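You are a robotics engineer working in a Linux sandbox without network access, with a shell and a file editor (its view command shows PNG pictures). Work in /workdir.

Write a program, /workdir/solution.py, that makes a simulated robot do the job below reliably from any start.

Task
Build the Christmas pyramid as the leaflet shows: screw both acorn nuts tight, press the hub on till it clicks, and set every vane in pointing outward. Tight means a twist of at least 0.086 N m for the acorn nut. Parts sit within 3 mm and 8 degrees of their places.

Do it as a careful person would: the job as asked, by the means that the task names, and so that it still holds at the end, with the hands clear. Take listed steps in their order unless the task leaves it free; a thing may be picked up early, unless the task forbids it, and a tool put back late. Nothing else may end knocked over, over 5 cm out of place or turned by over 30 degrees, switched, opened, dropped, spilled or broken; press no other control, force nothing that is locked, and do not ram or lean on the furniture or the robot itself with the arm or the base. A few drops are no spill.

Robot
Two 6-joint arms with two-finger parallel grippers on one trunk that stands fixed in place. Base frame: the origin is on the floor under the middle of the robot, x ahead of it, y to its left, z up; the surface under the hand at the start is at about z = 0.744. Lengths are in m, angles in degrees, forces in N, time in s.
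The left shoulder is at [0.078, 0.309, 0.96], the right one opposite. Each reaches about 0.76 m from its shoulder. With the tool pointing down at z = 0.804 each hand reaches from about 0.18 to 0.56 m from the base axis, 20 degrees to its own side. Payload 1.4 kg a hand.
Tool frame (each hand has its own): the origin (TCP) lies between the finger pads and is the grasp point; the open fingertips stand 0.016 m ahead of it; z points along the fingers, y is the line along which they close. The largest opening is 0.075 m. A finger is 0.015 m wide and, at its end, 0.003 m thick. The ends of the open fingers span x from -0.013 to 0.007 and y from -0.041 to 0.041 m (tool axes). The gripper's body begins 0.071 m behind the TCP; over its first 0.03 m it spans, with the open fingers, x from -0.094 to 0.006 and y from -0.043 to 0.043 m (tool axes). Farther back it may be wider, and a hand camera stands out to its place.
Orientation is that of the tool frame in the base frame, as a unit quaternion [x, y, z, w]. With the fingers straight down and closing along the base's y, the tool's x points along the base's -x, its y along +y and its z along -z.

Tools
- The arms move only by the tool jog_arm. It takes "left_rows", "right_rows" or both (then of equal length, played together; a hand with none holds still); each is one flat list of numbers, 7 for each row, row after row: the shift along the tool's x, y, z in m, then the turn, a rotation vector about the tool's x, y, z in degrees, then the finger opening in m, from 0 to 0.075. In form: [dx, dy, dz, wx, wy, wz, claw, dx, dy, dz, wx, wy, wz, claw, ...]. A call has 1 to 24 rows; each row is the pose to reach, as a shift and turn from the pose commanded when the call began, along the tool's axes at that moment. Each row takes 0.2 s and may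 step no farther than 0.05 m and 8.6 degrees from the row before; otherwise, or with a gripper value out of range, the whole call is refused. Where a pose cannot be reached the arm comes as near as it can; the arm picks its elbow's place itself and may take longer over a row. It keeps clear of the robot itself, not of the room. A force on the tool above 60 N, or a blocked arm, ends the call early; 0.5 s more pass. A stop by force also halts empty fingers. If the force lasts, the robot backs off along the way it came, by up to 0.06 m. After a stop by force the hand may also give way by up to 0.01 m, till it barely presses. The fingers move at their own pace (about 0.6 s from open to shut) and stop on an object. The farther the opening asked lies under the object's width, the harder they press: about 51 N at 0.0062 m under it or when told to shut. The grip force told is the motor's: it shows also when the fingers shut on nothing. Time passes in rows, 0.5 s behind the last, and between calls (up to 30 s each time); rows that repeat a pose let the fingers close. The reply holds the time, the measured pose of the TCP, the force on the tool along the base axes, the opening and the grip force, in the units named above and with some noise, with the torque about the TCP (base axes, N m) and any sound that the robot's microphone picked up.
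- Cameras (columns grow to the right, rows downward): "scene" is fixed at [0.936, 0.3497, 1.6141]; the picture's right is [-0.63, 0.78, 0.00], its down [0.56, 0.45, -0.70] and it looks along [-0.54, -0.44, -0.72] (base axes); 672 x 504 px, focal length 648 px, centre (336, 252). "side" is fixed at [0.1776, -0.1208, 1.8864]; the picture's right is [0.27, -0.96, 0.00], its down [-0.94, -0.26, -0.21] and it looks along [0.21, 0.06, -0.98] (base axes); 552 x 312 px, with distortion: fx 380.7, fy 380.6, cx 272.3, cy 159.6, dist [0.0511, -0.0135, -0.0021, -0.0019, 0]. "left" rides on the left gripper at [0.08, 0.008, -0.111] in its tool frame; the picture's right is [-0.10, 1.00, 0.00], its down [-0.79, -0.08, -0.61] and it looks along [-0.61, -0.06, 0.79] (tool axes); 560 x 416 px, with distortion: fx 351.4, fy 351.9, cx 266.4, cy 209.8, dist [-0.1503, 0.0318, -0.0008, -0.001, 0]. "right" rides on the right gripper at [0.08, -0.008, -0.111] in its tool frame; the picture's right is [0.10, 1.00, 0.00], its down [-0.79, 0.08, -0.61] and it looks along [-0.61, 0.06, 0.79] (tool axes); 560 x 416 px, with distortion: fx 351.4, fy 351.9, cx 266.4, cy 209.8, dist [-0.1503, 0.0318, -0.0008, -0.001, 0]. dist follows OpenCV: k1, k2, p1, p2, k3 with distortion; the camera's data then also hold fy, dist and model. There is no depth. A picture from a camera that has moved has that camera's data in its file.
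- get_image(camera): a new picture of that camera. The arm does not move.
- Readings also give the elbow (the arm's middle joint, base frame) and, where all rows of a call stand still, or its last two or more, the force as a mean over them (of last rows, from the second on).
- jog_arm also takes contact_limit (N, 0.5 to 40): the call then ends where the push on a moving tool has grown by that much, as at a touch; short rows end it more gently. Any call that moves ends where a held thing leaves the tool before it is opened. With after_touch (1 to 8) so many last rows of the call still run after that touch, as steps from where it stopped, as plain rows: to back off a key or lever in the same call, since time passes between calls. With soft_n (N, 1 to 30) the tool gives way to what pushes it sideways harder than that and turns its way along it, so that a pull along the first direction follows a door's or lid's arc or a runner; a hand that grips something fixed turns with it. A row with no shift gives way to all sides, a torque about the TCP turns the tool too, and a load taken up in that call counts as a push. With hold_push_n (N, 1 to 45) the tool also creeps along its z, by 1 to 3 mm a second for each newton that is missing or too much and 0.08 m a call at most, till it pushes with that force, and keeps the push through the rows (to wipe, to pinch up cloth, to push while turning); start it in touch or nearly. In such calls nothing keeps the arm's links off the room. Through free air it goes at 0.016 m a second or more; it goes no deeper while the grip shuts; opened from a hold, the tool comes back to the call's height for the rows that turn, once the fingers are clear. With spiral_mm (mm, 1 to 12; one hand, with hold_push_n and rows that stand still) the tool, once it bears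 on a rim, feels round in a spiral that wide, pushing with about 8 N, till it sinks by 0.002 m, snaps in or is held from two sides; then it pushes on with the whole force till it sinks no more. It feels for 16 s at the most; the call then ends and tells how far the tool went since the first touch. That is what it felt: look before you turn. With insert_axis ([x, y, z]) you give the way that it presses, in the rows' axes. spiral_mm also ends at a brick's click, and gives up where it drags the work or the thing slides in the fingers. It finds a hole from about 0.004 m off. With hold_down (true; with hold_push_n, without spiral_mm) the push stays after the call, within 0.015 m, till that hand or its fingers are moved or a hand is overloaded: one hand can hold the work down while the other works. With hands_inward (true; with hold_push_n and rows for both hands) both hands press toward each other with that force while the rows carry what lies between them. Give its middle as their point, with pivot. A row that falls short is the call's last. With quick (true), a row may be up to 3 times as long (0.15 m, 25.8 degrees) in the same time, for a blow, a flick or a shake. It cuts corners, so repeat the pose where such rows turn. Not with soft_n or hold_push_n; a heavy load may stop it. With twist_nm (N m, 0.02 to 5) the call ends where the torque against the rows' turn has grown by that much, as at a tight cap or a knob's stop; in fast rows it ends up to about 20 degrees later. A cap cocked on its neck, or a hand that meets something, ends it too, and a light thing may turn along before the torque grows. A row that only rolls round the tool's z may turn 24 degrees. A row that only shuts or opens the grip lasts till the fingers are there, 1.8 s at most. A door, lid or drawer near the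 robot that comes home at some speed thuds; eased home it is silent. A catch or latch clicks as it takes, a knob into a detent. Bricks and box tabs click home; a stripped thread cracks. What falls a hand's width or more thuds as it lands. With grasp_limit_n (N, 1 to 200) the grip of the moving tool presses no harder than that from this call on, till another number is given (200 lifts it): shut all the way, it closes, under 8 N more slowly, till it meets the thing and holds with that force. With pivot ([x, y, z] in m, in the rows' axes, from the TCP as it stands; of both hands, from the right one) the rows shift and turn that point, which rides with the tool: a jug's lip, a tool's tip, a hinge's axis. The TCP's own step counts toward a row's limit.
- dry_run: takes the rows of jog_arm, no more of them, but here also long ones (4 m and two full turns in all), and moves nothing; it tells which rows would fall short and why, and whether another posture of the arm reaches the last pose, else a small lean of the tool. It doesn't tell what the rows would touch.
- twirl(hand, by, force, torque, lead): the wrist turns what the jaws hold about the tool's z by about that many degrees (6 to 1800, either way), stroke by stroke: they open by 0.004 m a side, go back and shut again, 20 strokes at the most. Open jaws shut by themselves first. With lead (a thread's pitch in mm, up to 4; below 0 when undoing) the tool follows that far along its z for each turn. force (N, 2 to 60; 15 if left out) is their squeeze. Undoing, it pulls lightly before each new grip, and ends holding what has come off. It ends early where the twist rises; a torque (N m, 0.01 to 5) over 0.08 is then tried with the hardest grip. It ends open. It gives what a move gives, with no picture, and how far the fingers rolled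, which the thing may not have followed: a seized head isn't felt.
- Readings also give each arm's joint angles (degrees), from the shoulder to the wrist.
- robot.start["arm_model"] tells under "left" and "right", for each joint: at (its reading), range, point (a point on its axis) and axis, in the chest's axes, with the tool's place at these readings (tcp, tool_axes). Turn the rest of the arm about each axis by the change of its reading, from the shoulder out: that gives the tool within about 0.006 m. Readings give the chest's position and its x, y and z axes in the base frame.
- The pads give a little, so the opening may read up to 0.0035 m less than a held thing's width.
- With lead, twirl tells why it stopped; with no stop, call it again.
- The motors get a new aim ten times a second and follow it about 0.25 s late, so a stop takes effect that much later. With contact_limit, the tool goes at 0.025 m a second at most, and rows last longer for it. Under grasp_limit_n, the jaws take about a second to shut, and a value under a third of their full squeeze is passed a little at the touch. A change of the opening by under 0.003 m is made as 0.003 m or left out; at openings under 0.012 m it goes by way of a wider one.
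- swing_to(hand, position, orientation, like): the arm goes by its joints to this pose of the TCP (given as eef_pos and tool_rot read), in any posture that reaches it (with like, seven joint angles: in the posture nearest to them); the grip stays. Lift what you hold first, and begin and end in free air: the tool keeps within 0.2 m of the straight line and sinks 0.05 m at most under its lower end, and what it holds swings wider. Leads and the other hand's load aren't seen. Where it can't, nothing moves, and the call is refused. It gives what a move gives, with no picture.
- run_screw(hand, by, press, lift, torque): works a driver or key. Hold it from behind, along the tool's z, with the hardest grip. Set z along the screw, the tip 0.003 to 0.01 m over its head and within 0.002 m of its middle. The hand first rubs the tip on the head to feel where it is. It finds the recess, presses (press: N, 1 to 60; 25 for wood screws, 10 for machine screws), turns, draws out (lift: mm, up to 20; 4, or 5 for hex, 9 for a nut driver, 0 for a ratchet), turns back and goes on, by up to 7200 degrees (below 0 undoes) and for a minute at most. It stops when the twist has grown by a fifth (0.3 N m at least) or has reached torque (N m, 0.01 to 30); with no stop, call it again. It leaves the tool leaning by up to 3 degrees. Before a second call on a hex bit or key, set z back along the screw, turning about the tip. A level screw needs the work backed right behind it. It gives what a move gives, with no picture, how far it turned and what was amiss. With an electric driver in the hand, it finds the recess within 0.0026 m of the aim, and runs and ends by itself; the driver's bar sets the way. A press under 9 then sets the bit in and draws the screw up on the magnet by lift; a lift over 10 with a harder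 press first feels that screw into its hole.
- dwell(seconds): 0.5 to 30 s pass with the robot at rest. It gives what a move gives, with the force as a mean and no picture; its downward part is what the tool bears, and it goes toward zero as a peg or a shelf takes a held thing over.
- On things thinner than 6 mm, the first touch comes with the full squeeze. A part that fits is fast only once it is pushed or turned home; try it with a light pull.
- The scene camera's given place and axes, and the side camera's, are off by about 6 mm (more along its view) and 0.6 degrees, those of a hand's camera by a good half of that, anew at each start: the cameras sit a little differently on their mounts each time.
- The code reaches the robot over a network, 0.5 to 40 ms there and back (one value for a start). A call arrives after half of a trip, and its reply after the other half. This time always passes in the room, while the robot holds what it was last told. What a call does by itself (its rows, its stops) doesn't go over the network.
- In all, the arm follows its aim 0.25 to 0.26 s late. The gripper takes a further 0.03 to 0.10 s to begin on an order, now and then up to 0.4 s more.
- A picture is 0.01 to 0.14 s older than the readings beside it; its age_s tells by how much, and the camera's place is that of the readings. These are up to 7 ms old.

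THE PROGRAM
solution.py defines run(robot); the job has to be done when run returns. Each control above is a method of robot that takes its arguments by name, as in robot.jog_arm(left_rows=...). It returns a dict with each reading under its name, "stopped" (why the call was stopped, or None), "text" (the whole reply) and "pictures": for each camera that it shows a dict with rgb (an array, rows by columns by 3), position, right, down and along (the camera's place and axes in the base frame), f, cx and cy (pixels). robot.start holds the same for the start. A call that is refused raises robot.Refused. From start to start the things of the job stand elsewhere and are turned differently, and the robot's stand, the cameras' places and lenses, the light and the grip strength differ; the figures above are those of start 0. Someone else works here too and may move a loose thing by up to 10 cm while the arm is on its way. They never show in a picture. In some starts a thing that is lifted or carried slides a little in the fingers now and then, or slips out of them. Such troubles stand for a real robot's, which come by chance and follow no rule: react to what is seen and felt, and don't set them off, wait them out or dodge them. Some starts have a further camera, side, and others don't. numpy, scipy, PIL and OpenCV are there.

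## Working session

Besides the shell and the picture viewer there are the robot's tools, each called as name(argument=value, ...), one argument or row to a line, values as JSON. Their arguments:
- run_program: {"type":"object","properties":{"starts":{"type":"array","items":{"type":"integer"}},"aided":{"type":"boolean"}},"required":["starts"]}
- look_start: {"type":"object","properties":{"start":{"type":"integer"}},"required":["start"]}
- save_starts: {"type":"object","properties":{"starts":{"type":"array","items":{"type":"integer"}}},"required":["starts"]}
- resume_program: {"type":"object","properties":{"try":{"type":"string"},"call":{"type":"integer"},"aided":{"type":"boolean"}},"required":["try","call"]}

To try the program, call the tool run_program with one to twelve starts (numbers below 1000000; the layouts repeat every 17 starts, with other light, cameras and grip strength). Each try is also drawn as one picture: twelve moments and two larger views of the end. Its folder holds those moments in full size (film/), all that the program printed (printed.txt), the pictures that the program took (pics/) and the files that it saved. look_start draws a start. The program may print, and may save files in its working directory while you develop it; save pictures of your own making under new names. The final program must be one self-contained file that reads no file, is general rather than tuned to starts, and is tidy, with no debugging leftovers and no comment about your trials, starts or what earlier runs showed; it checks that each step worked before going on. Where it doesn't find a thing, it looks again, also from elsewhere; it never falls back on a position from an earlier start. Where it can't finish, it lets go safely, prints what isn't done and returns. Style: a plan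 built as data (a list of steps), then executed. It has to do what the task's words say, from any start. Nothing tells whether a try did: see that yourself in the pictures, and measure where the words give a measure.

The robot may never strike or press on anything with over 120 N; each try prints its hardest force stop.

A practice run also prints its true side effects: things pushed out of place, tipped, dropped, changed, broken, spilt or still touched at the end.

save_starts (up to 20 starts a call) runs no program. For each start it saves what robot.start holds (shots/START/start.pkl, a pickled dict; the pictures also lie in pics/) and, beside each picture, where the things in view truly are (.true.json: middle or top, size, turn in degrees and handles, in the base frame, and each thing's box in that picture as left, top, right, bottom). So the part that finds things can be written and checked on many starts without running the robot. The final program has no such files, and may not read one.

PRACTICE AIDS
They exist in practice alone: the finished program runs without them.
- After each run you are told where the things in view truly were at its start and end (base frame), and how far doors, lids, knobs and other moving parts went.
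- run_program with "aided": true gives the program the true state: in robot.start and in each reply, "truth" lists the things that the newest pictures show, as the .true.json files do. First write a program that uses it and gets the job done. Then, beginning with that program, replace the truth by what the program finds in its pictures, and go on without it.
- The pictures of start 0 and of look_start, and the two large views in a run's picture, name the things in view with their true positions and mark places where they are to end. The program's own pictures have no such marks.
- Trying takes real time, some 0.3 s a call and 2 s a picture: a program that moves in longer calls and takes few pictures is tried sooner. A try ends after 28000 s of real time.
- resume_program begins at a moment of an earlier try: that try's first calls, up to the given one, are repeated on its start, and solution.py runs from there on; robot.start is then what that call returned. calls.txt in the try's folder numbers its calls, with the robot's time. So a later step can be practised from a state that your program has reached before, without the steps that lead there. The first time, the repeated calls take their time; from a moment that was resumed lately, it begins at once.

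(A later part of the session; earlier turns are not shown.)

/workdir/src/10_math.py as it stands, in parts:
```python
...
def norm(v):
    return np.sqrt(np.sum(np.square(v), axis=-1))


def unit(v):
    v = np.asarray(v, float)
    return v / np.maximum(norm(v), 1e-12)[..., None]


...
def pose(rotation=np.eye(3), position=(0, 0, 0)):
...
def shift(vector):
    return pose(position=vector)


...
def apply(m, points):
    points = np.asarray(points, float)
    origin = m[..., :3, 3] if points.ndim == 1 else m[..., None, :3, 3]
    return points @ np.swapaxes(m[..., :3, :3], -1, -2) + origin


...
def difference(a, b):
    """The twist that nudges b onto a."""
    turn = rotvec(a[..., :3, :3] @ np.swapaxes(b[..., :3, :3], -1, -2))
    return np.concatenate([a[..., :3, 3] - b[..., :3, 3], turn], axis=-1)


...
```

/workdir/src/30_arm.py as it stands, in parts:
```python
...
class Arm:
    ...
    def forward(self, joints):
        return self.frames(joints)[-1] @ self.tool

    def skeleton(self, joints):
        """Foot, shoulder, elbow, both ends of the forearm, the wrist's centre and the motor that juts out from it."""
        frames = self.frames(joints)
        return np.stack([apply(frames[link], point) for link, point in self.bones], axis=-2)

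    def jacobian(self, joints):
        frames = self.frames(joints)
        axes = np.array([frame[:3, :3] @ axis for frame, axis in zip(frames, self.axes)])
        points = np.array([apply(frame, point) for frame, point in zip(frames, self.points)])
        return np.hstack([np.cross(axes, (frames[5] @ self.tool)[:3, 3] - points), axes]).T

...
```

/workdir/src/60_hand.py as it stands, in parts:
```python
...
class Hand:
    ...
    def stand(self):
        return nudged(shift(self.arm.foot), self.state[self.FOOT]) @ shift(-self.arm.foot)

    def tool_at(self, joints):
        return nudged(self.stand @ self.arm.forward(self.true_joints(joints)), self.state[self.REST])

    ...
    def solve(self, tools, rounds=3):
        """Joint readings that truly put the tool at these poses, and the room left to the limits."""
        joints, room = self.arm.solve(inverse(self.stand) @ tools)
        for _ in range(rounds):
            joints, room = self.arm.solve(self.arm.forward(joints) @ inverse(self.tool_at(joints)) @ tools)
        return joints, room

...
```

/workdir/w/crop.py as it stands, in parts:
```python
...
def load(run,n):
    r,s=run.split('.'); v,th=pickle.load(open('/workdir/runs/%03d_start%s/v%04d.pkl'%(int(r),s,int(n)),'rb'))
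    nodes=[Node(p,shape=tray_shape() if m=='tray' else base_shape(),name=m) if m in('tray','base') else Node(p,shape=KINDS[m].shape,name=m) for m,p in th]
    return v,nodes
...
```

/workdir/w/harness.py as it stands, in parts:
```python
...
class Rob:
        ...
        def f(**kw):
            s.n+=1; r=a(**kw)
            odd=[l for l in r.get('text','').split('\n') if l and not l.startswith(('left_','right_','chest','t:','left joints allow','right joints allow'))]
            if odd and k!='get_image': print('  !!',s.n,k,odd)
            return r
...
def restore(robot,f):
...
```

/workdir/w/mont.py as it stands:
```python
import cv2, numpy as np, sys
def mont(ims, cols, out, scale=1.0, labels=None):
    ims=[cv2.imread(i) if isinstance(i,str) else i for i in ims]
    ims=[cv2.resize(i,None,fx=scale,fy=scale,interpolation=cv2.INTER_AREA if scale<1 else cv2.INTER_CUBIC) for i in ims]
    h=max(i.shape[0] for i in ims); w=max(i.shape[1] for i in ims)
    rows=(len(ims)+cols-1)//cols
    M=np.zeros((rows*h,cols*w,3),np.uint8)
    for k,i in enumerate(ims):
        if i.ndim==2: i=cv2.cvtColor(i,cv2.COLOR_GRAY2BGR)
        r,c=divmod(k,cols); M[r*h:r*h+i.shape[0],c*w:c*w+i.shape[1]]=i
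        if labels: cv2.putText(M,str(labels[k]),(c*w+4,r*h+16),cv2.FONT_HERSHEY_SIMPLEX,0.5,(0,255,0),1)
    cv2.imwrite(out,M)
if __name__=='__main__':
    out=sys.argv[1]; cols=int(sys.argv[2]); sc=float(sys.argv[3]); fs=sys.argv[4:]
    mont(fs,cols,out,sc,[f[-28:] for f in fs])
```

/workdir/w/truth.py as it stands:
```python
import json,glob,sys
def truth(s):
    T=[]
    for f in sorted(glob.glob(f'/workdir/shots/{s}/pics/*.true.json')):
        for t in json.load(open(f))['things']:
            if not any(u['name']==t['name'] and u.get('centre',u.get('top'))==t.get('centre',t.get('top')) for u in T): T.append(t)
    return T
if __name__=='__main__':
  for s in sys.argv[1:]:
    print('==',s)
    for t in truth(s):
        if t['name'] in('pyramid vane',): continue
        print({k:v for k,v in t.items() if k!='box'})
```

```bash
cd /workdir/w && export OMP_NUM_THREADS=1 OPENBLAS_NUM_THREADS=1 && (python t66.py 038_start53 038_start65 031_start43 &  python t66.py 038_start66 038_start51 034_start47; wait) 2>&1 | tail; cat > t70.py <<'E'
from harness import *
from scipy.optimize import least_squares
import glob
for run,k in [('042_start77',1),('031_start43',1),('031_start43',0),('042_start81',1),('034_start47',1),('038_start53',1),('038_start65',1),('038_start66',0),('038_start51',1),('042_start74',0)]:
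    try: D=pickle.load(open(f'cal_{run}.pkl','rb'))
    except: continue
    R='/workdir/runs/'+run
    cks=sorted(int(f.split('_')[-1][:-4]) for f in glob.glob(R+'/ck_*.pkl')); b,_=restore(None,f'{run}/ck_{cks[1]}.pkl')
    h=b.hands[k]
    d=[x for x in D if x[1]==h.side]; Q=np.array([x[2] for x in d]); C=np.array([x[3] for x in d]); F=h.arm.forward(Q); P=F[:,:3,3]
    out=unit((apply(F,h.arm.wrist)-h.arm.foot)*[1,1,0]); J=np.array([h.arm.jacobian(q) for q in Q])
    bend=Q[:,2]-(h.arm.limits[2,0]-8*DEG); sk=h.arm.skeleton(Q); span=unit(sk[:,4]-sk[:,1])
    M={'A':(0,1,lambda p:0*P),
       'strain':(9,.05,lambda p:(P-P.mean(0))@p.reshape(3,3)),
       'radial':(2,.02,lambda p:out*(p[0]+p[1]*(norm((P-h.arm.foot)[:,:2])[:,None]-.35)/.1)),
       'span1':(1,.03,lambda p:span*p[0]*np.exp(-bend/(30*DEG))[:,None]),
       'span2':(2,.03,lambda p:span*(p[0]*np.exp(-bend/(30*DEG))[:,None]+p[1])),
       'xquad':(2,.02,lambda p:X*(p[0]*((P[:,:1]-.35)/.2)+p[1]*((P[:,:1]-.35)/.2)**2)),
       'xknee':(1,.03,lambda p:X*(p[0]*np.maximum((P[:,:1]-.42)/.2,0))),
       }
    for tag,(n,sg,ex) in M.items():
        sig=np.r_[np.array([.01,.3,.3,4,1.5,2.5])*DEG,np.array([.01,1,1,2.5,4,.01])*DEG,[20*MM]*3,np.array([.7,.8,1.2])*DEG,[3.2*MM]*3,[.35*DEG]*3,[sg]*n]
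        m=np.zeros(24+n); m[6:12]=np.array([0,1.3,.3,5.5,6.5,0])*DEG
        def raw(z):
            s=m+sig*z; h.state=np.r_[s[:24],np.zeros(6)]; h.slack=0*h.slack
            return difference(C,shift(ex(s[24:]))@h.tool_at(Q)@h.eye)/np.r_[[MM]*3,[.25*DEG]*3]
        r=least_squares(lambda z:np.r_[raw(z).ravel()/1.5,z],np.zeros(24+n)); e=raw(r.x); s=m+sig*r.x
        print(run[-2:],k,tag,len(d),'rms',np.sqrt((e**2).mean(0)).round(1),'j4 %.1f'%(s[3]/DEG),(s[12:15]/MM).round(),(s[24:]/MM).round())
E
python t70.py | sed -E 's/ +/ /g'
```

```text
038_start53 191
038_start65 150
031_start43 138
038_start66 172
038_start51 160
034_start47 164
77 1 A 62 rms [4. 3. 1.5 1.3 1.3 0.8] j4 5.9 [ 16. 1. -11.] []
77 1 strain 62 rms [1.9 1.3 1.2 0.9 1.3 0.7] j4 5.2 [ 18. -13. -7.] [-33. 6. 20. 31. -16. 17. 14. 2. -4.]
77 1 radial 62 rms [2.2 1.9 1.4 0.9 1.3 0.7] j4 6.0 [ 27. -3. -13.] [-3. -8.]
77 1 span1 62 rms [1. 1.6 1.1 1. 1.3 0.7] j4 4.3 [ 28. -3. -12.] [-45.]
77 1 span2 62 rms [1. 1.6 1.2 1. 1.3 0.7] j4 4.5 [ 28. -3. -12.] [-42. -2.]
77 1 xquad 62 rms [1.6 1.7 1.3 0.9 1.3 0.7] j4 4.9 [ 22. -10. -6.] [ 12. -18.]
77 1 xknee 62 rms [2. 1.8 1.3 0.9 1.4 0.7] j4 5.1 [ 25. -13. -6.] [-17.]
43 1 A 103 rms [1.7 1.5 1.4 0.6 0.9 1.2] j4 6.0 [ 18. -6. -12.] []
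43 1 strain 103 rms [1.2 1.2 1.3 0.5 0.8 1.2] j4 5.9 [ 20. -7. -12.] [-20. -8. -18. 16. -15. 5. 23. -18. 19.]
43 1 radial 103 rms [1.5 1.3 1.4 0.5 0.9 1.2] j4 5.9 [ 25. -4. -12.] [-8. -1.]
43 1 span1 103 rms [1.5 1.5 1.5 0.6 0.9 1.2] j4 5.6 [ 21. -4. -11.] [-10.]
43 1 span2 103 rms [1.5 1.4 1.5 0.6 0.9 1.2] j4 5.7 [ 21. -4. -11.] [-8. -2.]
43 1 xquad 103 rms [1.5 1.5 1.5 0.6 0.9 1.2] j4 5.7 [ 26. -6. -11.] [-12. 4.]
43 1 xknee 103 rms [1.5 1.5 1.5 0.6 0.9 1.2] j4 5.7 [ 22. -6. -11.] [-5.]
43 0 A 35 rms [2.3 1.9 1. 0.7 1. 0.7] j4 3.9 [13. -7. -6.] []
43 0 strain 35 rms [1.9 1.4 0.9 0.4 0.9 0.6] j4 4.0 [11. -8. -4.] [-30. -3. -15. 5. -8. -0. 43. 0. -22.]
43 0 radial 35 rms [2. 1.6 1. 0.4 1. 0.7] j4 3.7 [ 14. -10. -2.] [-1. -2.]
43 0 span1 35 rms [1.6 1.3 1. 0.4 1. 0.7] j4 3.0 [ 15. -11. -1.] [-14.]
43 0 span2 35 rms [1.6 1.3 1. 0.5 1. 0.7] j4 2.9 [ 14. -11. -2.] [-17. 2.]
43 0 xquad 35 rms [2.1 1.8 1.1 0.6 1. 0.7] j4 3.9 [19. -6. -6.] [-5. -1.]
43 0 xknee 35 rms [2.1 1.8 1.1 0.6 1. 0.7] j4 3.9 [17. -6. -6.] [-6.]
81 1 A 83 rms [2.3 1.3 0.9 0.6 0.8 0.8] j4 7.3 [ 30. -11. -10.] []
81 1 strain 83 rms [1.9 1.1 0.7 0.5 0.7 0.8] j4 7.2 [28. -9. -9.] [-23. -4. 9. -6. -7. 6. 4. 3. -8.]
81 1 radial 83 rms [2. 1.3 0.9 0.6 0.7 0.8] j4 7.1 [ 31. -8. -10.] [-0. -2.]
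81 1 span1 83 rms [1.7 1.3 1. 0.6 0.8 0.7] j4 6.7 [ 32. -8. -10.] [-20.]
81 1 span2 83 rms [1.7 1.3 0.9 0.6 0.8 0.7] j4 6.7 [ 32. -8. -10.] [-21. 1.]
81 1 xquad 83 rms [1.7 1.2 0.9 0.6 0.7 0.8] j4 7.3 [ 33. -10. -11.] [ 1. -13.]
81 1 xknee 83 rms [1.7 1.2 0.9 0.6 0.7 0.8] j4 7.3 [ 32. -10. -11.] [-15.]
47 1 A 88 rms [2.3 1.5 1. 0.6 1.1 0.9] j4 7.9 [ 26. -8. -12.] []
47 1 strain 88 rms [2. 1.3 0.9 0.5 1. 0.9] j4 6.9 [25. -9. -6.] [-25. -5. 11. -1. -1. 11. -8. -1. -6.]
47 1 radial 88 rms [2.1 1.6 1. 0.6 1.1 0.9] j4 7.6 [ 26. -7. -11.] [ 2. -2.]
47 1 span1 88 rms [2. 1.5 1.1 0.6 1.1 0.9] j4 7.4 [ 28. -7. -11.] [-12.]
47 1 span2 88 rms [2. 1.5 1. 0.6 1.1 0.9] j4 7.1 [ 27. -7. -11.] [-17. 3.]
47 1 xquad 88 rms [1.9 1.4 1. 0.6 1.1 0.9] j4 7.6 [ 29. -7. -13.] [ 1. -9.]
47 1 xknee 88 rms [1.8 1.4 1. 0.6 1.1 0.9] j4 7.5 [ 29. -7. -12.] [-12.]
53 1 A 73 rms [1.4 1.2 1.2 0.6 0.6 1.1] j4 -4.5 [-16. 0. 4.] []
53 1 strain 73 rms [1.3 1.1 1.1 0.6 0.6 1.1] j4 -4.6 [-16. -1. 5.] [ 3. -2. -0. 7. 5. 2. -8. -3. 0.]
53 1 radial 73 rms [1.3 1.1 1.1 0.6 0.6 1.1] j4 -4.3 [-17. -1. 3.] [0. 1.]
53 1 span1 73 rms [1.1 1. 1.2 0.6 0.6 1.1] j4 -4.1 [-18. -1. 3.] [7.]
53 1 span2 73 rms [1.1 1. 1.2 0.6 0.6 1.1] j4 -4.1 [-17. -1. 3.] [ 8. -1.]
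53 1 xquad 73 rms [1.3 1.2 1.1 0.6 0.6 1.1] j4 -4.4 [-16. -1. 4.] [1. 1.]
53 1 xknee 73 rms [1.3 1.2 1.1 0.6 0.6 1.1] j4 -4.4 [-16. -0. 4.] [3.]
65 1 A 79 rms [1.4 1.5 0.8 0.7 0.8 0.7] j4 5.9 [21. -3. 1.] []
65 1 strain 79 rms [1. 1. 0.8 0.7 0.8 0.7] j4 6.0 [19. -3. -0.] [-12. -1. 11. -1. -12. -1. 5. 5. -5.]
65 1 radial 79 rms [1.2 1.1 0.9 0.7 0.8 0.7] j4 5.8 [22. -1. -1.] [-3. -1.]
65 1 span1 79 rms [1. 1.2 0.9 0.7 0.8 0.7] j4 5.8 [22. -1. 0.] [-19.]
65 1 span2 79 rms [1. 1.1 0.9 0.7 0.8 0.7] j4 5.9 [22. -1. 0.] [-14. -2.]
65 1 xquad 79 rms [1.1 1.4 0.8 0.7 0.8 0.7] j4 6.1 [21. -3. -1.] [-5. -9.]
65 1 xknee 79 rms [0.9 1.4 0.8 0.7 0.8 0.7] j4 6.1 [21. -3. -1.] [-44.]
66 0 A 91 rms [1.6 2. 1.3 0.7 0.9 0.8] j4 -5.1 [-21. 2. 7.] []
66 0 strain 91 rms [1.4 1.8 1.2 0.7 0.9 0.8] j4 -6.5 [-22. 3. 14.] [ -3. -0. 8. -1. 1. -2. -26. 4. 3.]
66 0 radial 91 rms [1.6 1.9 1.3 0.7 0.9 0.8] j4 -5.2 [-22. 3. 7.] [-1. 1.]
66 0 span1 91 rms [1.4 1.7 1.4 0.7 0.9 0.8] j4 -5.0 [-23. 4. 7.] [9.]
66 0 span2 91 rms [1.3 1.6 1.5 0.7 1. 0.8] j4 -4.4 [-22. 3. 6.] [16. -5.]
66 0 xquad 91 rms [1.5 1.9 1.3 0.7 0.9 0.8] j4 -5.3 [-22. 2. 8.] [-3. 5.]
66 0 xknee 91 rms [1.5 2. 1.3 0.7 0.9 0.8] j4 -5.2 [-22. 2. 7.] [2.]
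51 1 A 88 rms [0.9 1. 0.7 0.5 0.6 0.7] j4 4.3 [18. 0. -5.] []
51 1 strain 88 rms [0.8 0.8 0.6 0.5 0.6 0.7] j4 4.3 [18. 2. -5.] [-6. -0. -0. -4. -6. -0. 1. 7. -3.]
51 1 radial 88 rms [0.9 0.9 0.7 0.5 0.6 0.7] j4 4.2 [19. 1. -5.] [-1. -1.]
51 1 span1 88 rms [0.8 0.9 0.7 0.5 0.6 0.7] j4 4.2 [19. 1. -5.] [-9.]
51 1 span2 88 rms [0.8 0.9 0.7 0.5 0.6 0.7] j4 4.0 [19. 1. -5.] [-12. 1.]
51 1 xquad 88 rms [0.9 0.9 0.7 0.5 0.6 0.7] j4 4.2 [19. 1. -4.] [-1. -1.]
51 1 xknee 88 rms [0.8 0.9 0.7 0.5 0.6 0.7] j4 4.3 [19. 1. -5.] [-4.]
74 0 A 164 rms [1. 1.2 0.7 0.4 1.2 0.8] j4 1.8 [-2. 4. -4.] []
74 0 strain 164 rms [0.9 1.2 0.7 0.4 1.2 0.7] j4 1.8 [-2. 5. -4.] [-8. -0. -6. -3. -1. -3. 2. 5. 1.]
74 0 radial 164 rms [1. 1.2 0.7 0.4 1.2 0.8] j4 1.8 [-1. 4. -4.] [-2. -0.]
74 0 span1 164 rms [1. 1.2 0.8 0.4 1.2 0.8] j4 1.7 [-1. 4. -4.] [-3.]
74 0 span2 164 rms [1. 1.2 0.8 0.4 1.2 0.8] j4 1.8 [-1. 4. -4.] [-1. -1.]
74 0 xquad 164 rms [0.9 1.2 0.8 0.4 1.2 0.8] j4 1.8 [-1. 5. -4.] [ 1. -2.]
74 0 xknee 164 rms [0.9 1.2 0.8 0.4 1.2 0.8] j4 1.8 [-1. 5. -4.] [-2.]
```

```bash
cd /workdir/w && export OMP_NUM_THREADS=1 OPENBLAS_NUM_THREADS=1 && cat > t71.py <<'E'
from harness import *
from scipy.optimize import least_squares
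import glob
RUNS=[('042_start77',1),('031_start43',1),('031_start43',0),('042_start81',1),('034_start47',1),('038_start53',1),('038_start65',1),('038_start66',0),('038_start51',1),('042_start74',0)]
for run,k in RUNS:
    D=pickle.load(open(f'cal_{run}.pkl','rb')); R='/workdir/runs/'+run
    cks=sorted(int(f.split('_')[-1][:-4]) for f in glob.glob(R+'/ck_*.pkl')); b,_=restore(None,f'{run}/ck_{cks[1]}.pkl')
    h=b.hands[k]
    d=[x for x in D if x[1]==h.side]; Q=np.array([x[2] for x in d]); C=np.array([x[3] for x in d]); F=h.arm.forward(Q); P=F[:,:3,3]
    J=np.array([h.arm.jacobian(q) for q in Q])
    def dls(c,lam,w=1.):
        Jw=J*np.r_[1,1,1,w,w,w][:,None]
        return (np.swapaxes(Jw,1,2)@np.linalg.solve(Jw@np.swapaxes(Jw,1,2)+lam**2*np.eye(6),np.r_[c,0,0,0][None,:,None]))[...,0]
    def lin(dq): return (J@dq[...,None])[:,:3,0]
    def capv(e,cap): return e*np.minimum(1,cap/norm(e))[:,None]
    def soft(e,cap): return e*(np.tanh(norm(e)/cap)*cap/norm(e))[:,None]
    def poscap(p,f):
        T=h.tool_at(Q); B=h.stand@F; e=T[:,:3,3]+p[:3]-B[:,:3,3]; return pose(T[:,:3,:3],B[:,:3,3]+f(e,.02+p[3]))
    def scale(p):
        T=h.tool_at(Q); return shift(-p[0]/.02*.3*lin(np.tile(h.state[:6],(len(Q),1))))@T
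    M={'A':(0,lambda p:h.tool_at(Q)),
       'dlslin':(4,lambda p:shift(lin(dls(p[:3],.03+p[3])))@h.tool_at(Q)),
       'dls':(4,lambda p:h.tool_at(Q+dls(p[:3],.03+p[3]))),
       'cap':(4,lambda p:shift(lin(capv(dls(p[:3],.001),.15+4*p[3])))@h.tool_at(Q)),
       'poscap':(4,lambda p:poscap(p,soft)),
       'scale':(1,scale)
       }
    for tag,(n,ex) in M.items():
        sig=np.r_[np.array([.01,.3,.3,4,1.5,2.5])*DEG,np.array([.01,1,1,2.5,4,.01])*DEG,[(20 if n<3 else 6)*MM]*3,np.array([.7,.8,1.2])*DEG,[3.2*MM]*3,[.35*DEG]*3,[.02]*n]
        m=np.zeros(24+n); m[6:12]=np.array([0,1.3,.3,5.5,6.5,0])*DEG
        def raw(z):
            s=m+sig*z; h.state=np.r_[s[:24],np.zeros(6)]; h.slack=0*h.slack
            return difference(C,ex(s[24:])@h.eye)/np.r_[[MM]*3,[.25*DEG]*3]
        r=least_squares(lambda z:np.r_[raw(z).ravel()/1.5,z],np.zeros(24+n)+1e-3); e=raw(r.x); s=m+sig*r.x
        print(run[-2:],k,tag,'%.0f'%r.cost,np.sqrt((e**2).mean(0)).round(1)[:3],'j4 %.1f'%(s[3]/DEG),(s[12:15]/MM).round(),(s[24:]/MM).round())
E
python t71.py | sed -E 's/ +/ /g'
```

```text
77 1 A 453 [4. 3. 1.5] j4 5.9 [ 16. 1. -11.] []
77 1 dlslin 130 [0.9 1.6 1.1] j4 4.6 [-12. -2. -4.] [41. -4. -9. 20.]
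77 1 dls 126 [0.9 1.6 1.1] j4 4.6 [-6. -0. -8.] [33. -7. -2. -9.]
77 1 cap 89 [0.8 0.9 1.1] j4 3.6 [-1. -4. -7.] [27. -3. 3. 13.]
77 1 poscap 462 [4. 3. 1.4] j4 6.1 [ -6. -7. -14.] [22. 8. 2. 38.]
77 1 scale 348 [3. 2.1 2.3] j4 4.4 [22. 2. -2.] [-52.]
43 1 A 232 [1.7 1.5 1.4] j4 6.0 [ 18. -6. -12.] []
43 1 dlslin 220 [1.5 1.5 1.5] j4 5.9 [ 9. -2. -2.] [ 13. -3. -12. 40.]
43 1 dls 220 [1.4 1.5 1.5] j4 6.0 [ 9. -2. 0.] [ 13. -3. -15. 38.]
43 1 cap 233 [1.7 1.5 1.4] j4 5.9 [ 5. 5. -6.] [ 14. -11. -6. 9.]
43 1 poscap 243 [1.7 1.5 1.4] j4 5.9 [ 3. -9. -18.] [15. 3. 6. 43.]
43 1 scale 212 [1.5 1.4 1.4] j4 5.3 [21. -5. -7.] [-17.]
43 0 A 96 [2.3 1.9 1. ] j4 3.9 [13. -7. -6.] []
43 0 dlslin 51 [1.4 1.3 1. ] j4 2.9 [-4. 1. -2.] [ 18. -12. 1. -2.]
43 0 dls 50 [1.3 1.3 1. ] j4 2.9 [ 0. -3. -3.] [ 14. -8. 2. -18.]
43 0 cap 46 [1. 1.4 0.9] j4 2.9 [ 0. -3. -4.] [14. -9. 1. 20.]
43 0 poscap 100 [2.3 1.9 1.1] j4 3.8 [ 2. 1. -9.] [11. -9. 4. 30.]
43 0 scale 88 [2.2 1.5 1.2] j4 3.7 [15. -8. -5.] [-19.]
81 1 A 178 [2.3 1.3 0.9] j4 7.3 [ 30. -11. -10.] []
81 1 dlslin 135 [1.6 1.3 0.9] j4 7.0 [-3. -6. -1.] [ 36. -2. -11. 13.]
81 1 dls 116 [1.4 1.1 0.9] j4 7.1 [-9. 4. -3.] [ 42. -11. -6. -18.]
81 1 cap 91 [1. 1.1 0.9] j4 6.5 [11. -7. -8.] [20. -1. -0. -2.]
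81 1 poscap 183 [2.3 1.4 0.8] j4 7.3 [ 2. -6. -4.] [29. -5. -6. 49.]
81 1 scale 175 [2.2 1.2 1. ] j4 7.3 [ 31. -10. -10.] [-4.]
47 1 A 222 [2.3 1.5 1. ] j4 7.9 [ 26. -8. -12.] []
47 1 dlslin 199 [2. 1.5 1. ] j4 7.5 [-1. 1. -6.] [29. -9. -7. 4.]
47 1 dls 186 [1.9 1.4 1. ] j4 7.7 [-1. 9. -9.] [ 31. -16. -2. -19.]
47 1 cap 158 [1.6 1.3 1. ] j4 6.9 [ 15. -5. -11.] [ 14. -1. 0. -16.]
47 1 poscap 222 [2.3 1.5 1. ] j4 7.9 [-0. -1. -3.] [27. -8. -8. 44.]
47 1 scale 222 [2.3 1.5 1. ] j4 7.9 [ 26. -8. -12.] [-0.]
53 1 A 116 [1.4 1.2 1.2] j4 -4.5 [-16. 0. 4.] []
53 1 dlslin 100 [1.1 1. 1.2] j4 -4.2 [-0. 1. -1.] [-18. -1. 4. -0.]
53 1 dls 102 [1.1 1. 1.2] j4 -4.2 [-3. 1. -1.] [-15. -2. 4. 6.]
53 1 cap 91 [1. 1. 1.1] j4 -4.0 [-7. 5. 0.] [-10. -5. 2. -6.]
53 1 poscap 119 [1.4 1.2 1.2] j4 -4.5 [-5. 8. 1.] [-11. -8. 3. 23.]
53 1 scale 116 [1.4 1.2 1.2] j4 -4.5 [-16. -0. 4.] [-2.]
65 1 A 119 [1.4 1.5 0.8] j4 5.9 [21. -3. 1.] []
65 1 dlslin 96 [1. 1.3 0.9] j4 5.9 [ 2. -6. -2.] [21. 5. 2. 17.]
65 1 dls 77 [0.8 1.1 0.7] j4 5.9 [-10. -4. 3.] [32. 3. -3. -7.]
65 1 cap 88 [1. 1.2 0.9] j4 5.9 [ 9. -5. -0.] [ 13. 3. -0. -17.]
65 1 poscap 126 [1.4 1.5 0.8] j4 6.0 [ 3. -9. 0.] [18. 6. 1. 49.]
65 1 scale 110 [1.3 1.3 1. ] j4 5.9 [22. -2. 1.] [-8.]
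66 0 A 207 [1.6 2. 1.3] j4 -5.1 [-21. 2. 7.] []
66 0 dlslin 175 [1.3 1.6 1.5] j4 -5.1 [-1. 2. -3.] [-22. 1. 11. 3.]
66 0 dls 172 [1.2 1.5 1.5] j4 -4.9 [4. 9. 5.] [-28. -7. 2. 8.]
66 0 cap 125 [1.1 1.5 0.7] j4 -4.9 [-8. -4. -2.] [-14. 8. 9. 3.]
66 0 poscap 208 [1.6 2. 1.3] j4 -5.1 [-8. -2. 0.] [-14. 4. 6. 16.]
66 0 scale 203 [1.5 1.9 1.3] j4 -5.2 [-22. 3. 7.] [-6.]
51 1 A 71 [0.9 1. 0.7] j4 4.3 [18. 0. -5.] []
51 1 dlslin 61 [0.8 0.8 0.7] j4 4.3 [2. 3. 0.] [18. -2. -6. 8.]
51 1 dls 61 [0.8 0.8 0.7] j4 4.3 [5. 3. 0.] [15. -2. -6. 6.]
51 1 cap 67 [0.8 0.9 0.7] j4 4.3 [ 8. -3. -4.] [11. 3. -1. -3.]
51 1 poscap 74 [0.9 1. 0.7] j4 4.3 [ 4. -4. -3.] [14. 4. -2. 25.]
51 1 scale 69 [0.9 0.9 0.7] j4 4.3 [19. 1. -5.] [-6.]
74 0 A 197 [1. 1.2 0.7] j4 1.8 [-2. 4. -4.] []
74 0 dlslin 193 [1. 1.2 0.8] j4 1.8 [-6. 3. -0.] [ 5. 1. -5. 16.]
74 0 dls 192 [1. 1.2 0.7] j4 1.8 [-7. 3. 2.] [ 6. 1. -7. 9.]
74 0 cap 197 [1. 1.2 0.7] j4 1.8 [-1. 0. -1.] [-1. 4. -3. 0.]
74 0 poscap 201 [1. 1.2 0.8] j4 1.8 [-5. 5. -9.] [ 3. -1. 5. 26.]
74 0 scale 192 [1. 1.1 0.7] j4 1.7 [-2. 4. -3.] [-11.]
```

```bash
cd /workdir/w && export OMP_NUM_THREADS=1 OPENBLAS_NUM_THREADS=1 && cat > t72.py <<'E'
from harness import *
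from scipy.optimize import least_squares
import glob
RUNS=[('042_start77',1),('031_start43',1),('031_start43',0),('042_start81',1),('034_start47',1),('038_start53',1),('038_start65',1),('038_start66',0),('038_start51',1),('042_start74',0),('042_start76',0),('042_start81',0)]
for run,k in RUNS:
    D=pickle.load(open(f'cal_{run}.pkl','rb')); R='/workdir/runs/'+run
    cks=sorted(int(f.split('_')[-1][:-4]) for f in glob.glob(R+'/ck_*.pkl')); b,_=restore(None,f'{run}/ck_{cks[1]}.pkl')
    h=b.hands[k]
    d=[x for x in D if x[1]==h.side]; Q=np.array([x[2] for x in d]); C=np.array([x[3] for x in d])
    bend=Q[:,2]-(h.arm.limits[2,0]-8*DEG); sk=h.arm.skeleton(Q); span=unit(sk[:,4]-sk[:,1]); line=''
    for tag,g in [('A',0*bend)]+[(s0,np.maximum(0,1-np.sin(bend/2)/(s0*np.cos(Q[:,0])))) for s0 in(.4,.5,.6,.7,.8)]+[('b',np.maximum(0,1-bend/(65*DEG)))]:
        sig=np.r_[np.array([.01,.3,.3,4,1.5,2.5])*DEG,np.array([.01,1,1,2.5,4,.01])*DEG,[20*MM]*3,np.array([.7,.8,1.2])*DEG,[3.2*MM]*3,[.35*DEG]*3,[.02,.005,.005]]
        m=np.zeros(27); m[6:12]=np.array([0,1.3,.3,5.5,6.5,0])*DEG
        def raw(z):
            s=m+sig*z; h.state=np.r_[s[:24],np.zeros(6)]; h.slack=0*h.slack
            return difference(C,shift(g[:,None]*s[24:])@h.tool_at(Q)@h.eye)/np.r_[[MM]*3,[.25*DEG]*3]
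        r=least_squares(lambda z:np.r_[raw(z).ravel()/1.5,z],np.zeros(27)); e=raw(r.x); s=m+sig*r.x
        line+=' | %s %.0f'%(tag,r.cost)
        if tag==.6: line+=' j4 %.1f j5 %.1f'%(s[3]/DEG,s[4]/DEG)+str((s[12:15]/MM).round())+str((s[24:]/MM).round())
    print(run[-2:],k,line)
E
python t72.py | sed -E 's/ +/ /g'
```

```text
77 1 | A 453 | 0.4 104 | 0.5 97 | 0.6 86 j4 3.7 j5 -0.5[25. -6. -4.][-26. 5. -3.] | 0.7 100 | 0.8 121 | b 94
43 1 | A 232 | 0.4 201 | 0.5 183 | 0.6 189 j4 5.5 j5 -1.0[ 24. -5. -12.][-10. -1. -8.] | 0.7 198 | 0.8 204 | b 181
43 0 | A 96 | 0.4 55 | 0.5 57 | 0.6 60 j4 2.9 j5 0.5[ 17. -11. -4.][-10. 5. -2.] | 0.7 63 | 0.8 64 | b 66
81 1 | A 178 | 0.4 153 | 0.5 115 | 0.6 100 j4 6.4 j5 -1.5[32. -8. -8.][-19. -1. -2.] | 0.7 102 | 0.8 108 | b 104
47 1 | A 222 | 0.4 198 | 0.5 190 | 0.6 168 j4 7.0 j5 -1.6[ 29. -7. -10.][-13. -1. -2.] | 0.7 159 | 0.8 163 | b 182
53 1 | A 116 | 0.4 92 | 0.5 91 | 0.6 94 j4 -4.0 j5 -1.9[-17. -0. 2.][ 5. 5. -2.] | 0.7 96 | 0.8 97 | b 97
65 1 | A 119 | 0.4 119 | 0.5 111 | 0.6 97 j4 5.9 j5 1.5[21. -3. 0.][-17. -8. -0.] | 0.7 94 | 0.8 93 | b 98
66 0 | A 207 | 0.4 131 | 0.5 127 | 0.6 138 j4 -4.6 j5 -0.5[-22. 3. 5.][ 5. -8. -6.] | 0.7 154 | 0.8 165 | b 154
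51 1 | A 71 | 0.4 66 | 0.5 65 | 0.6 64 j4 4.1 j5 1.4[19. 1. -5.][-4. -2. -2.] | 0.7 61 | 0.8 61 | b 64
74 0 | A 197 | 0.4 191 | 0.5 190 | 0.6 190 j4 1.6 j5 0.8[-1. 4. -4.][-3. -0. 1.] | 0.7 190 | 0.8 189 | b 191
76 0 | A 79 | 0.4 78 | 0.5 78 | 0.6 78 j4 -2.3 j5 -0.7[-8. 2. -2.][-1. 0. -1.] | 0.7 78 | 0.8 78 | b 78
81 0 | A 81 | 0.4 79 | 0.5 78 | 0.6 78 j4 -1.4 j5 -0.3[-3. -6. -3.][-0. -2. 1.] | 0.7 78 | 0.8 78 | b 79
```

```bash
cd /workdir && cp -r src bak/src_c11 && grep -n "rounds\|\.solve(\|eye(30)\|\.REST\|\.FOOT\|\.state" src/*.py | grep -v "linalg\|40_vision\|60_hand"; cat src/70_plan.py
```

```text
src/65_bench.py:97:            fits.append((fit.evidence / (1 + 0.1 * len(fits)) - 5 * len(fits), fit, fit.state))
src/65_bench.py:117:            hand.learn(np.eye(30)[hand.MOUNT], difference(view.camera.pose, hand.eye), fit.covariance(view.camera))
src/65_bench.py:162:            fit.place(fit.state)
src/70_plan.py:76:        near = np.flatnonzero(hand.solve(tools, rounds=0)[1] > -8 * DEG) if len(tools) else ()
src/70_plan.py:78:            joints, room = hand.solve(tools[near[first:first + 200]], rounds=2)
src/70_plan.py:109:        found, room = hand.solve(shift(np.array(offsets)) @ tool)
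src/70_plan.py:174:        goal, room = hand.solve(tool)
src/70_plan.py:229:        other_arm = [node for joints in (worker.joints, *worker.solve(tools)[0]) for node in worker.nodes(joints)]
src/85_handle.py:349:            hand.follow(hand.solve(tools[free])[0], twist_nm=torque)
src/90_job.py:218:            return hand.solve(nut.pose @ spin(-angles) @ hold.tool)[0]
src/90_job.py:270:                give = norm(hand.strain(hand.solve(tools[k])[0], -40 * Z)[3:])


# ---------------------------------------------------------------------------
# Planning: clear postures, and clear ways between them.
# ---------------------------------------------------------------------------

LEANS = np.unique(np.outer((-1, 1), np.r_[0:43:7, 46:63:4, 68:181:8]))


@functools.lru_cache(maxsize=None)
def holds_on(kind):
    """Tool poses in a part's frame by grip, yaw and lean, and their costs: infinite where the hand fouls the part."""
    turns = spin(np.radians(kind.yaws))[:, None] @ pose(rot(np.outer(-LEANS * DEG, Y)) @ DOWN)
    tools, costs = [], []
    for grip in kind.grips:
        tools.append(at(*grip.point) @ tilted((grip.roll, 0)) @ turns @ shift(-PAD))
        balls, clear = gripper_balls(grip.width * MM), True
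        for solid in kind.shape.solids:
            gripped = solid.distance(np.array([grip.point]) * MM)[0] < 0
            narrow = not grip.roll and np.ptp(solid.corners[:, 1]) < grip.width * MM
            chosen = balls[:len(PALM_BALLS)] if gripped or narrow else balls
            centres = apply(tools[-1], chosen[:, :3])
            gaps = solid.distance(centres.reshape(-1, 3)).reshape(centres.shape[:-1]) - chosen[:, 3]
            clear &= gaps.min(axis=-1) > 1.5 * MM
        costs.append(np.where(clear, grip.cost, np.inf))
    return np.array(tools), np.array(costs)


class Planner:
    MARGIN = 14 * MM

    def __init__(self, bench):
        self.bench = bench
        self.leeway = 0.0  # how much of the padding round the hands may be used up

    def gaps_to(self, nodes, centres, radii):
        """How far balls are from these nodes, up to the margin."""
        points, radii = centres.reshape(-1, 3), np.broadcast_to(radii, centres.shape[:-1]).ravel()
        gaps = np.full(len(points), self.MARGIN)
        low, high = points.T - (radii + self.MARGIN), points.T + (radii + self.MARGIN)
        low, high = np.ascontiguousarray(low), np.ascontiguousarray(high)
        least, most = low.min(axis=1), high.max(axis=1)
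        for node in nodes:
            where = node.pose
            corners = apply(where, node.shape.corners)
            start, end = corners.min(axis=0), corners.max(axis=0)
            if np.any(start > most) or np.any(end < least):
                continue
            near = np.flatnonzero(np.all((low < end[:, None]) & (high > start[:, None]), axis=0))
            for chosen in (near[radii[near] < 8 * MM], near[radii[near] >= 8 * MM]):
                if len(chosen):
                    distance = node.shape.distance(apply(inverse(where), points[chosen]), self.MARGIN + radii[chosen].max())
                    gaps[chosen] = np.minimum(gaps[chosen], distance - radii[chosen])
        return gaps.reshape(centres.shape[:-1])

    def gaps(self, hand, joints, width, other_arm, skip=None, load=None):
        """Centres of the hand's balls in a stack of postures, and their gaps."""
        bench = self.bench
        centres, radii, own = hand.balls(joints, width)
        if load is not None:
            centres = np.concatenate([centres, apply(hand.tool_at(joints) @ load.local, load.dots)], axis=1)
            radii = np.r_[radii, np.full(len(load.dots), 1.5 * MM)]
        things = [node for node in bench.things + [bench.table] if not (node.rides_on(hand.tool) or node is skip)]
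        gaps = self.gaps_to(things, centres, radii)
        some = (radii > 12 * MM) | (np.arange(len(radii)) % 6 == 0)
        gaps[:, some] = np.minimum(gaps[:, some], self.gaps_to(other_arm, centres[:, some], 1.5 * radii[some] + 0.03))
        gaps[:, :own.shape[1]] = np.minimum(gaps[:, :own.shape[1]], own)
        # The robot keeps off its shelf by its own readings, wherever the hand truly is.
        read = apply(hand.arm.forward(joints) @ inverse(hand.tool_at(joints)), centres[:, some])
        gaps[:, some] = np.minimum(gaps[:, some], self.gaps_to([Node(at(2, 0, 0), shape=TRUNK_SHAPE)], read, radii[some]))
        return centres, gaps

    def costs(self, hand, tools, width, skip=None, least=0.0, other_arm=None):
        """How awkward tool poses are: near the arm's limits or near things. Infinite where they are not to be had."""
        costs, other_arm = np.full(len(tools), np.inf), other_arm or hand.partner.parked_nodes
        near = np.flatnonzero(hand.solve(tools, rounds=0)[1] > -8 * DEG) if len(tools) else ()
        for first in range(0, len(near), 200):
            joints, room = hand.solve(tools[near[first:first + 200]], rounds=2)
            reached = (room > 2.5 * DEG) & (joints[:, 2] < 160 * DEG)
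            if reached.any():
                joints, room = joints[reached], room[reached]
                gaps = self.gaps(hand, joints, width, other_arm, skip)[1]
                tight, bulky = gaps.min(axis=1), gaps[:, :len(PALM_BALLS)].min(axis=1)
                cost = (2 * np.exp(-room / (6 * DEG)) + np.exp((joints[:, 2] / DEG - 150) / 10)
                        + 1.5 * np.exp(np.minimum((least - tight) / (2 * MM), 2)) + 2 * np.exp(-np.maximum(bulky, 0) / (5 * MM)))
                costs[near[first:first + 200][reached]] = np.where(tight >= least - self.leeway, cost, np.inf)
        return costs

    def hold_costs(self, hand, part, wheres, rise, wanted=True):
        """Costs by pose, grip, yaw and lean of coming in to the part, gripping it and lifting it by rise."""
        local, costs = holds_on(part.kind)
        tools = np.array(wheres)[:, None, None, None] @ local
        slant = np.abs(tools[..., 2, 1])
        costs = costs + 0.8 * angle_between(tools[..., :3, 2], -Z) ** 2 + 8 * slant ** 2
        costs[~((tools[..., 2, 2] < 0.1) & (slant < part.kind.slant) & wanted)] = np.inf
        for k, grip in enumerate(part.kind.grips):
            for up, back, width in ((0, 0, grip.opening), (rise, 0, grip.width), (0, grip.back, grip.opening),
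                                    (0, grip.back / 2, grip.opening), (0, 0, grip.width)):
                alive = costs[:, k] < np.inf
                stage = shift(up * Z) @ tools[:, k][alive] @ at(0, 0, -back)
                costs[:, k][alive] += self.costs(hand, stage, width * MM, part) / 2
        return costs

    def stations(self, hand, joints):
        """Postures above the given one, some drawn in toward the arm's foot or pushed away from it."""
        tool = hand.tool_at(joints)
        inward = unit((hand.arm.foot - tool[:3, 3]) * [1, 1, 0])
        offsets = [up * Z + back * inward for up in (0.0, 0.025, 0.06, 0.11, 0.17, 0.25) for back in (-0.05, 0, 0.05, 0.13)]
        found, room = hand.solve(shift(np.array(offsets)) @ tool)
        return found[room > 3 * DEG]

    def route(self, hand, goal):
        """Corners of a short way in joint space that keeps the margin, save near its two ends."""
        ends, other = np.array([hand.joints, goal]), hand.partner
        width, other_arm = max(hand.width, hand.opening), other.nodes(other.joints)
        end_centres, end_gaps = self.gaps(hand, ends, width, other_arm, load=hand.held)

        def spare(postures):
            centres, gaps = self.gaps(hand, postures, width, other_arm, load=hand.held)
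            ways = [norm(centres - end) for end in end_centres]
            needs = [gap.min() / 2 + gap / 2 - 2 * MM + 0.12 * way for gap, way in zip(end_gaps, ways)]
            lows = [end[:, 2].min() - 8 * MM + 0.5 * way for end, way in zip(end_centres, ways)]
            over = centres[..., 2] - np.minimum(np.minimum(*lows), self.bench.kit.position[2] + 60 * MM)
            return np.minimum(gaps - np.minimum(np.minimum(*needs), self.MARGIN - MM), over).min(axis=1)

        def snag(a, b):
            postures = np.linspace(a, b, int(norm((b - a) * hand.LEVERS) / 0.009) + 4)
            for sample in (postures[2::5], postures):
                spares = spare(sample)
                if spares.min() < 0:
                    return sample[np.argmin(spares)]
            return None

        if snag(*ends) is None:
            return ends
        nodes = np.vstack([self.stations(hand, joints) for joints in (ends[0], ends[1], ends.mean(axis=0))])
        for _ in range(3):
            nodes = np.vstack([ends, nodes[spare(nodes) >= 0]]) if len(nodes) else ends
            way = self.shortest(nodes * hand.LEVERS, lambda a, b: snag(nodes[a], nodes[b]), hand.LEVERS)
            if way:
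                return nodes[way]
            scatter = nodes[RANDOM.integers(len(nodes), size=150)] + RANDOM.normal(size=(150, 6)) * 0.05 / hand.LEVERS
            nodes = np.vstack([nodes[2:], np.clip(scatter, *(hand.arm.limits + [8 * DEG, -16 * DEG]).T)])
        return None

    @staticmethod
    def shortest(points, snag, scale):
        """The shortest way from point 0 to point 1. Legs are checked only once a way would use them."""
        legs = points - points[:, None]
        squares = norm(legs) ** 2 + 1e-9
        lengths, checked = norm(legs) + 0.03, set()
        for _ in range(90):
            distances, before = dijkstra(lengths, indices=0, return_predecessors=True)
            if distances[1] == np.inf:
                break
            way = [1]
            while way[0] != 0:
                way.insert(0, before[way[0]])
            for a, b in set(zip(way, way[1:])) - checked:
                found = snag(a, b)
                if found is not None:
                    offsets = found * scale - points[:, None]
                    share = np.clip(np.sum(offsets * legs, axis=2) / squares, 0, 1)
                    lengths += 0.1 * np.exp(-(norm(offsets - share[..., None] * legs) / 0.04) ** 2)
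                    lengths[a, b] = lengths[b, a] = np.inf
                    break
                checked.add((a, b))
            else:
                return way
        return None

    def travel(self, hand, tool):
        """Takes the hand through free air to a pose."""
        goal, room = hand.solve(tool)
        if room < DEG:
            raise Trouble(f"out of reach for the {hand.side} hand")
        hand.anchor()
        corners, path = self.route(hand, goal), []
        if corners is None:
            hand.glide(shift(0.05 * Z) @ hand.pose, step=8 * MM)
            corners = self.route(hand, goal)
        if corners is None:
            raise Trouble(f"no clear way for the {hand.side} hand")
        for a, b in zip(corners, corners[1:]):
            count = int(max(norm((b - a) * hand.LEVERS) / 0.024, norm(b - a) / (5 * DEG))) + 2
            path += [a + (b - a) * np.sin(np.pi / 2 * (k + 1) / count) ** 2 for k in range(count)]
        if not hand.follow(path + [goal], free=True) and norm((goal - hand.joints) * hand.LEVERS) > 0.02:
            raise Trouble(f"the {hand.side} hand was stopped on its way")

    @staticmethod
    def eyes(hand, target, distance):
        """Camera poses round a target, and for each its share of the distance, its steepness and its swing."""
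        options = np.array(list(itertools.product((1, 1.25, 1.6), range(15, 91, 10), range(-100, 101, 20))), float)
        pitch, yaw = options[:, 1] * DEG, heading(target - hand.arm.foot) + options[:, 2] * DEG
        along = np.c_[np.cos(pitch) * np.cos(yaw), np.cos(pitch) * np.sin(yaw), -np.sin(pitch)]
        right = np.c_[-np.sin(yaw), np.cos(yaw), 0 * yaw]
        axes = np.stack([right, np.cross(along, right), along], axis=-1)
        return pose(axes @ rot(-8 * DEG * X), target - along * distance * options[:, :1]), options.T

    def handiest(self, hand, eyes, misses, other_arm=None):
        """The tool pose for the best of these camera poses, and its cost."""
        tools = eyes @ inverse(hand.eye)
        misses = misses + 10 * (norm(tools[:, :3, 3] - hand.arm.foot) < 0.16)
        for chosen in np.array_split(np.argsort(misses), 5):
            costs = misses[chosen] + self.costs(hand, tools[chosen], OPEN, None, self.MARGIN - MM, other_arm)
            if costs.min() < np.inf:
                return tools[chosen[np.argmin(costs)]], costs.min()
        return None, np.inf

    def viewpoint(self, hand, target, distance, steep, swing):
        """Where a hand sees the target, about this steeply and this far round from its arm's side."""
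        eyes, (shares, steeps, swings) = self.eyes(hand, target, distance)
        misses = 4 * (shares - 1) + ((steeps - steep) / 20) ** 2 + ((swings - swing) / 30) ** 2
        return self.handiest(hand, eyes, misses)

    def vantage(self, worker, tools):
        """Where the other hand sees a held part across the worker's own line of sight, clear of these tool poses."""
        helper, part = worker.partner, worker.held
        target = (part.position + part.middle) / 2 - 10 * MM * Z
        eyes, (shares, steeps, _) = self.eyes(helper, target, 0.24 + 0.5 * part.shape.radius)
        places = eyes[:, :3, 3]
        probes = apply(part.pose, np.vstack([part.dots[::len(part.dots) // 6 + 1], np.outer((0, -5, -10), Z) * MM]))
        blockers = worker.nodes(worker.joints) + [thing for thing in self.bench.things if thing is not part]
        hidden = np.zeros((len(probes), len(places)), bool)
        for node, (k, probe) in itertools.product(blockers, enumerate(probes)):
            hidden[k] |= node.shape.blocks(*(apply(inverse(node.pose), p) for p in (probe, places)), 0)
        along = unit(target - places) @ unit(target - worker.camera.position)
        misses = 3 * (shares - 1) + ((steeps - 28) / 20) ** 2 + 6 * along ** 4 + 6 * hidden.mean(axis=0)
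        other_arm = [node for joints in (worker.joints, *worker.solve(tools)[0]) for node in worker.nodes(joints)]
        return self.handiest(helper, eyes, misses, other_arm)[0]

    def park(self, hand):
        if norm(difference(hand.pose, hand.berth) * np.repeat([1, 0.1], 3)) > 0.04:
            self.travel(hand, hand.berth)

    def go(self, hand, tool):
        """Gets the other arm out of the way, if need be by making room for it, then travels."""
        try:
            self.park(hand.partner)
        except Trouble:
            self.park(hand)
            self.park(hand.partner)
        self.travel(hand, tool)
```

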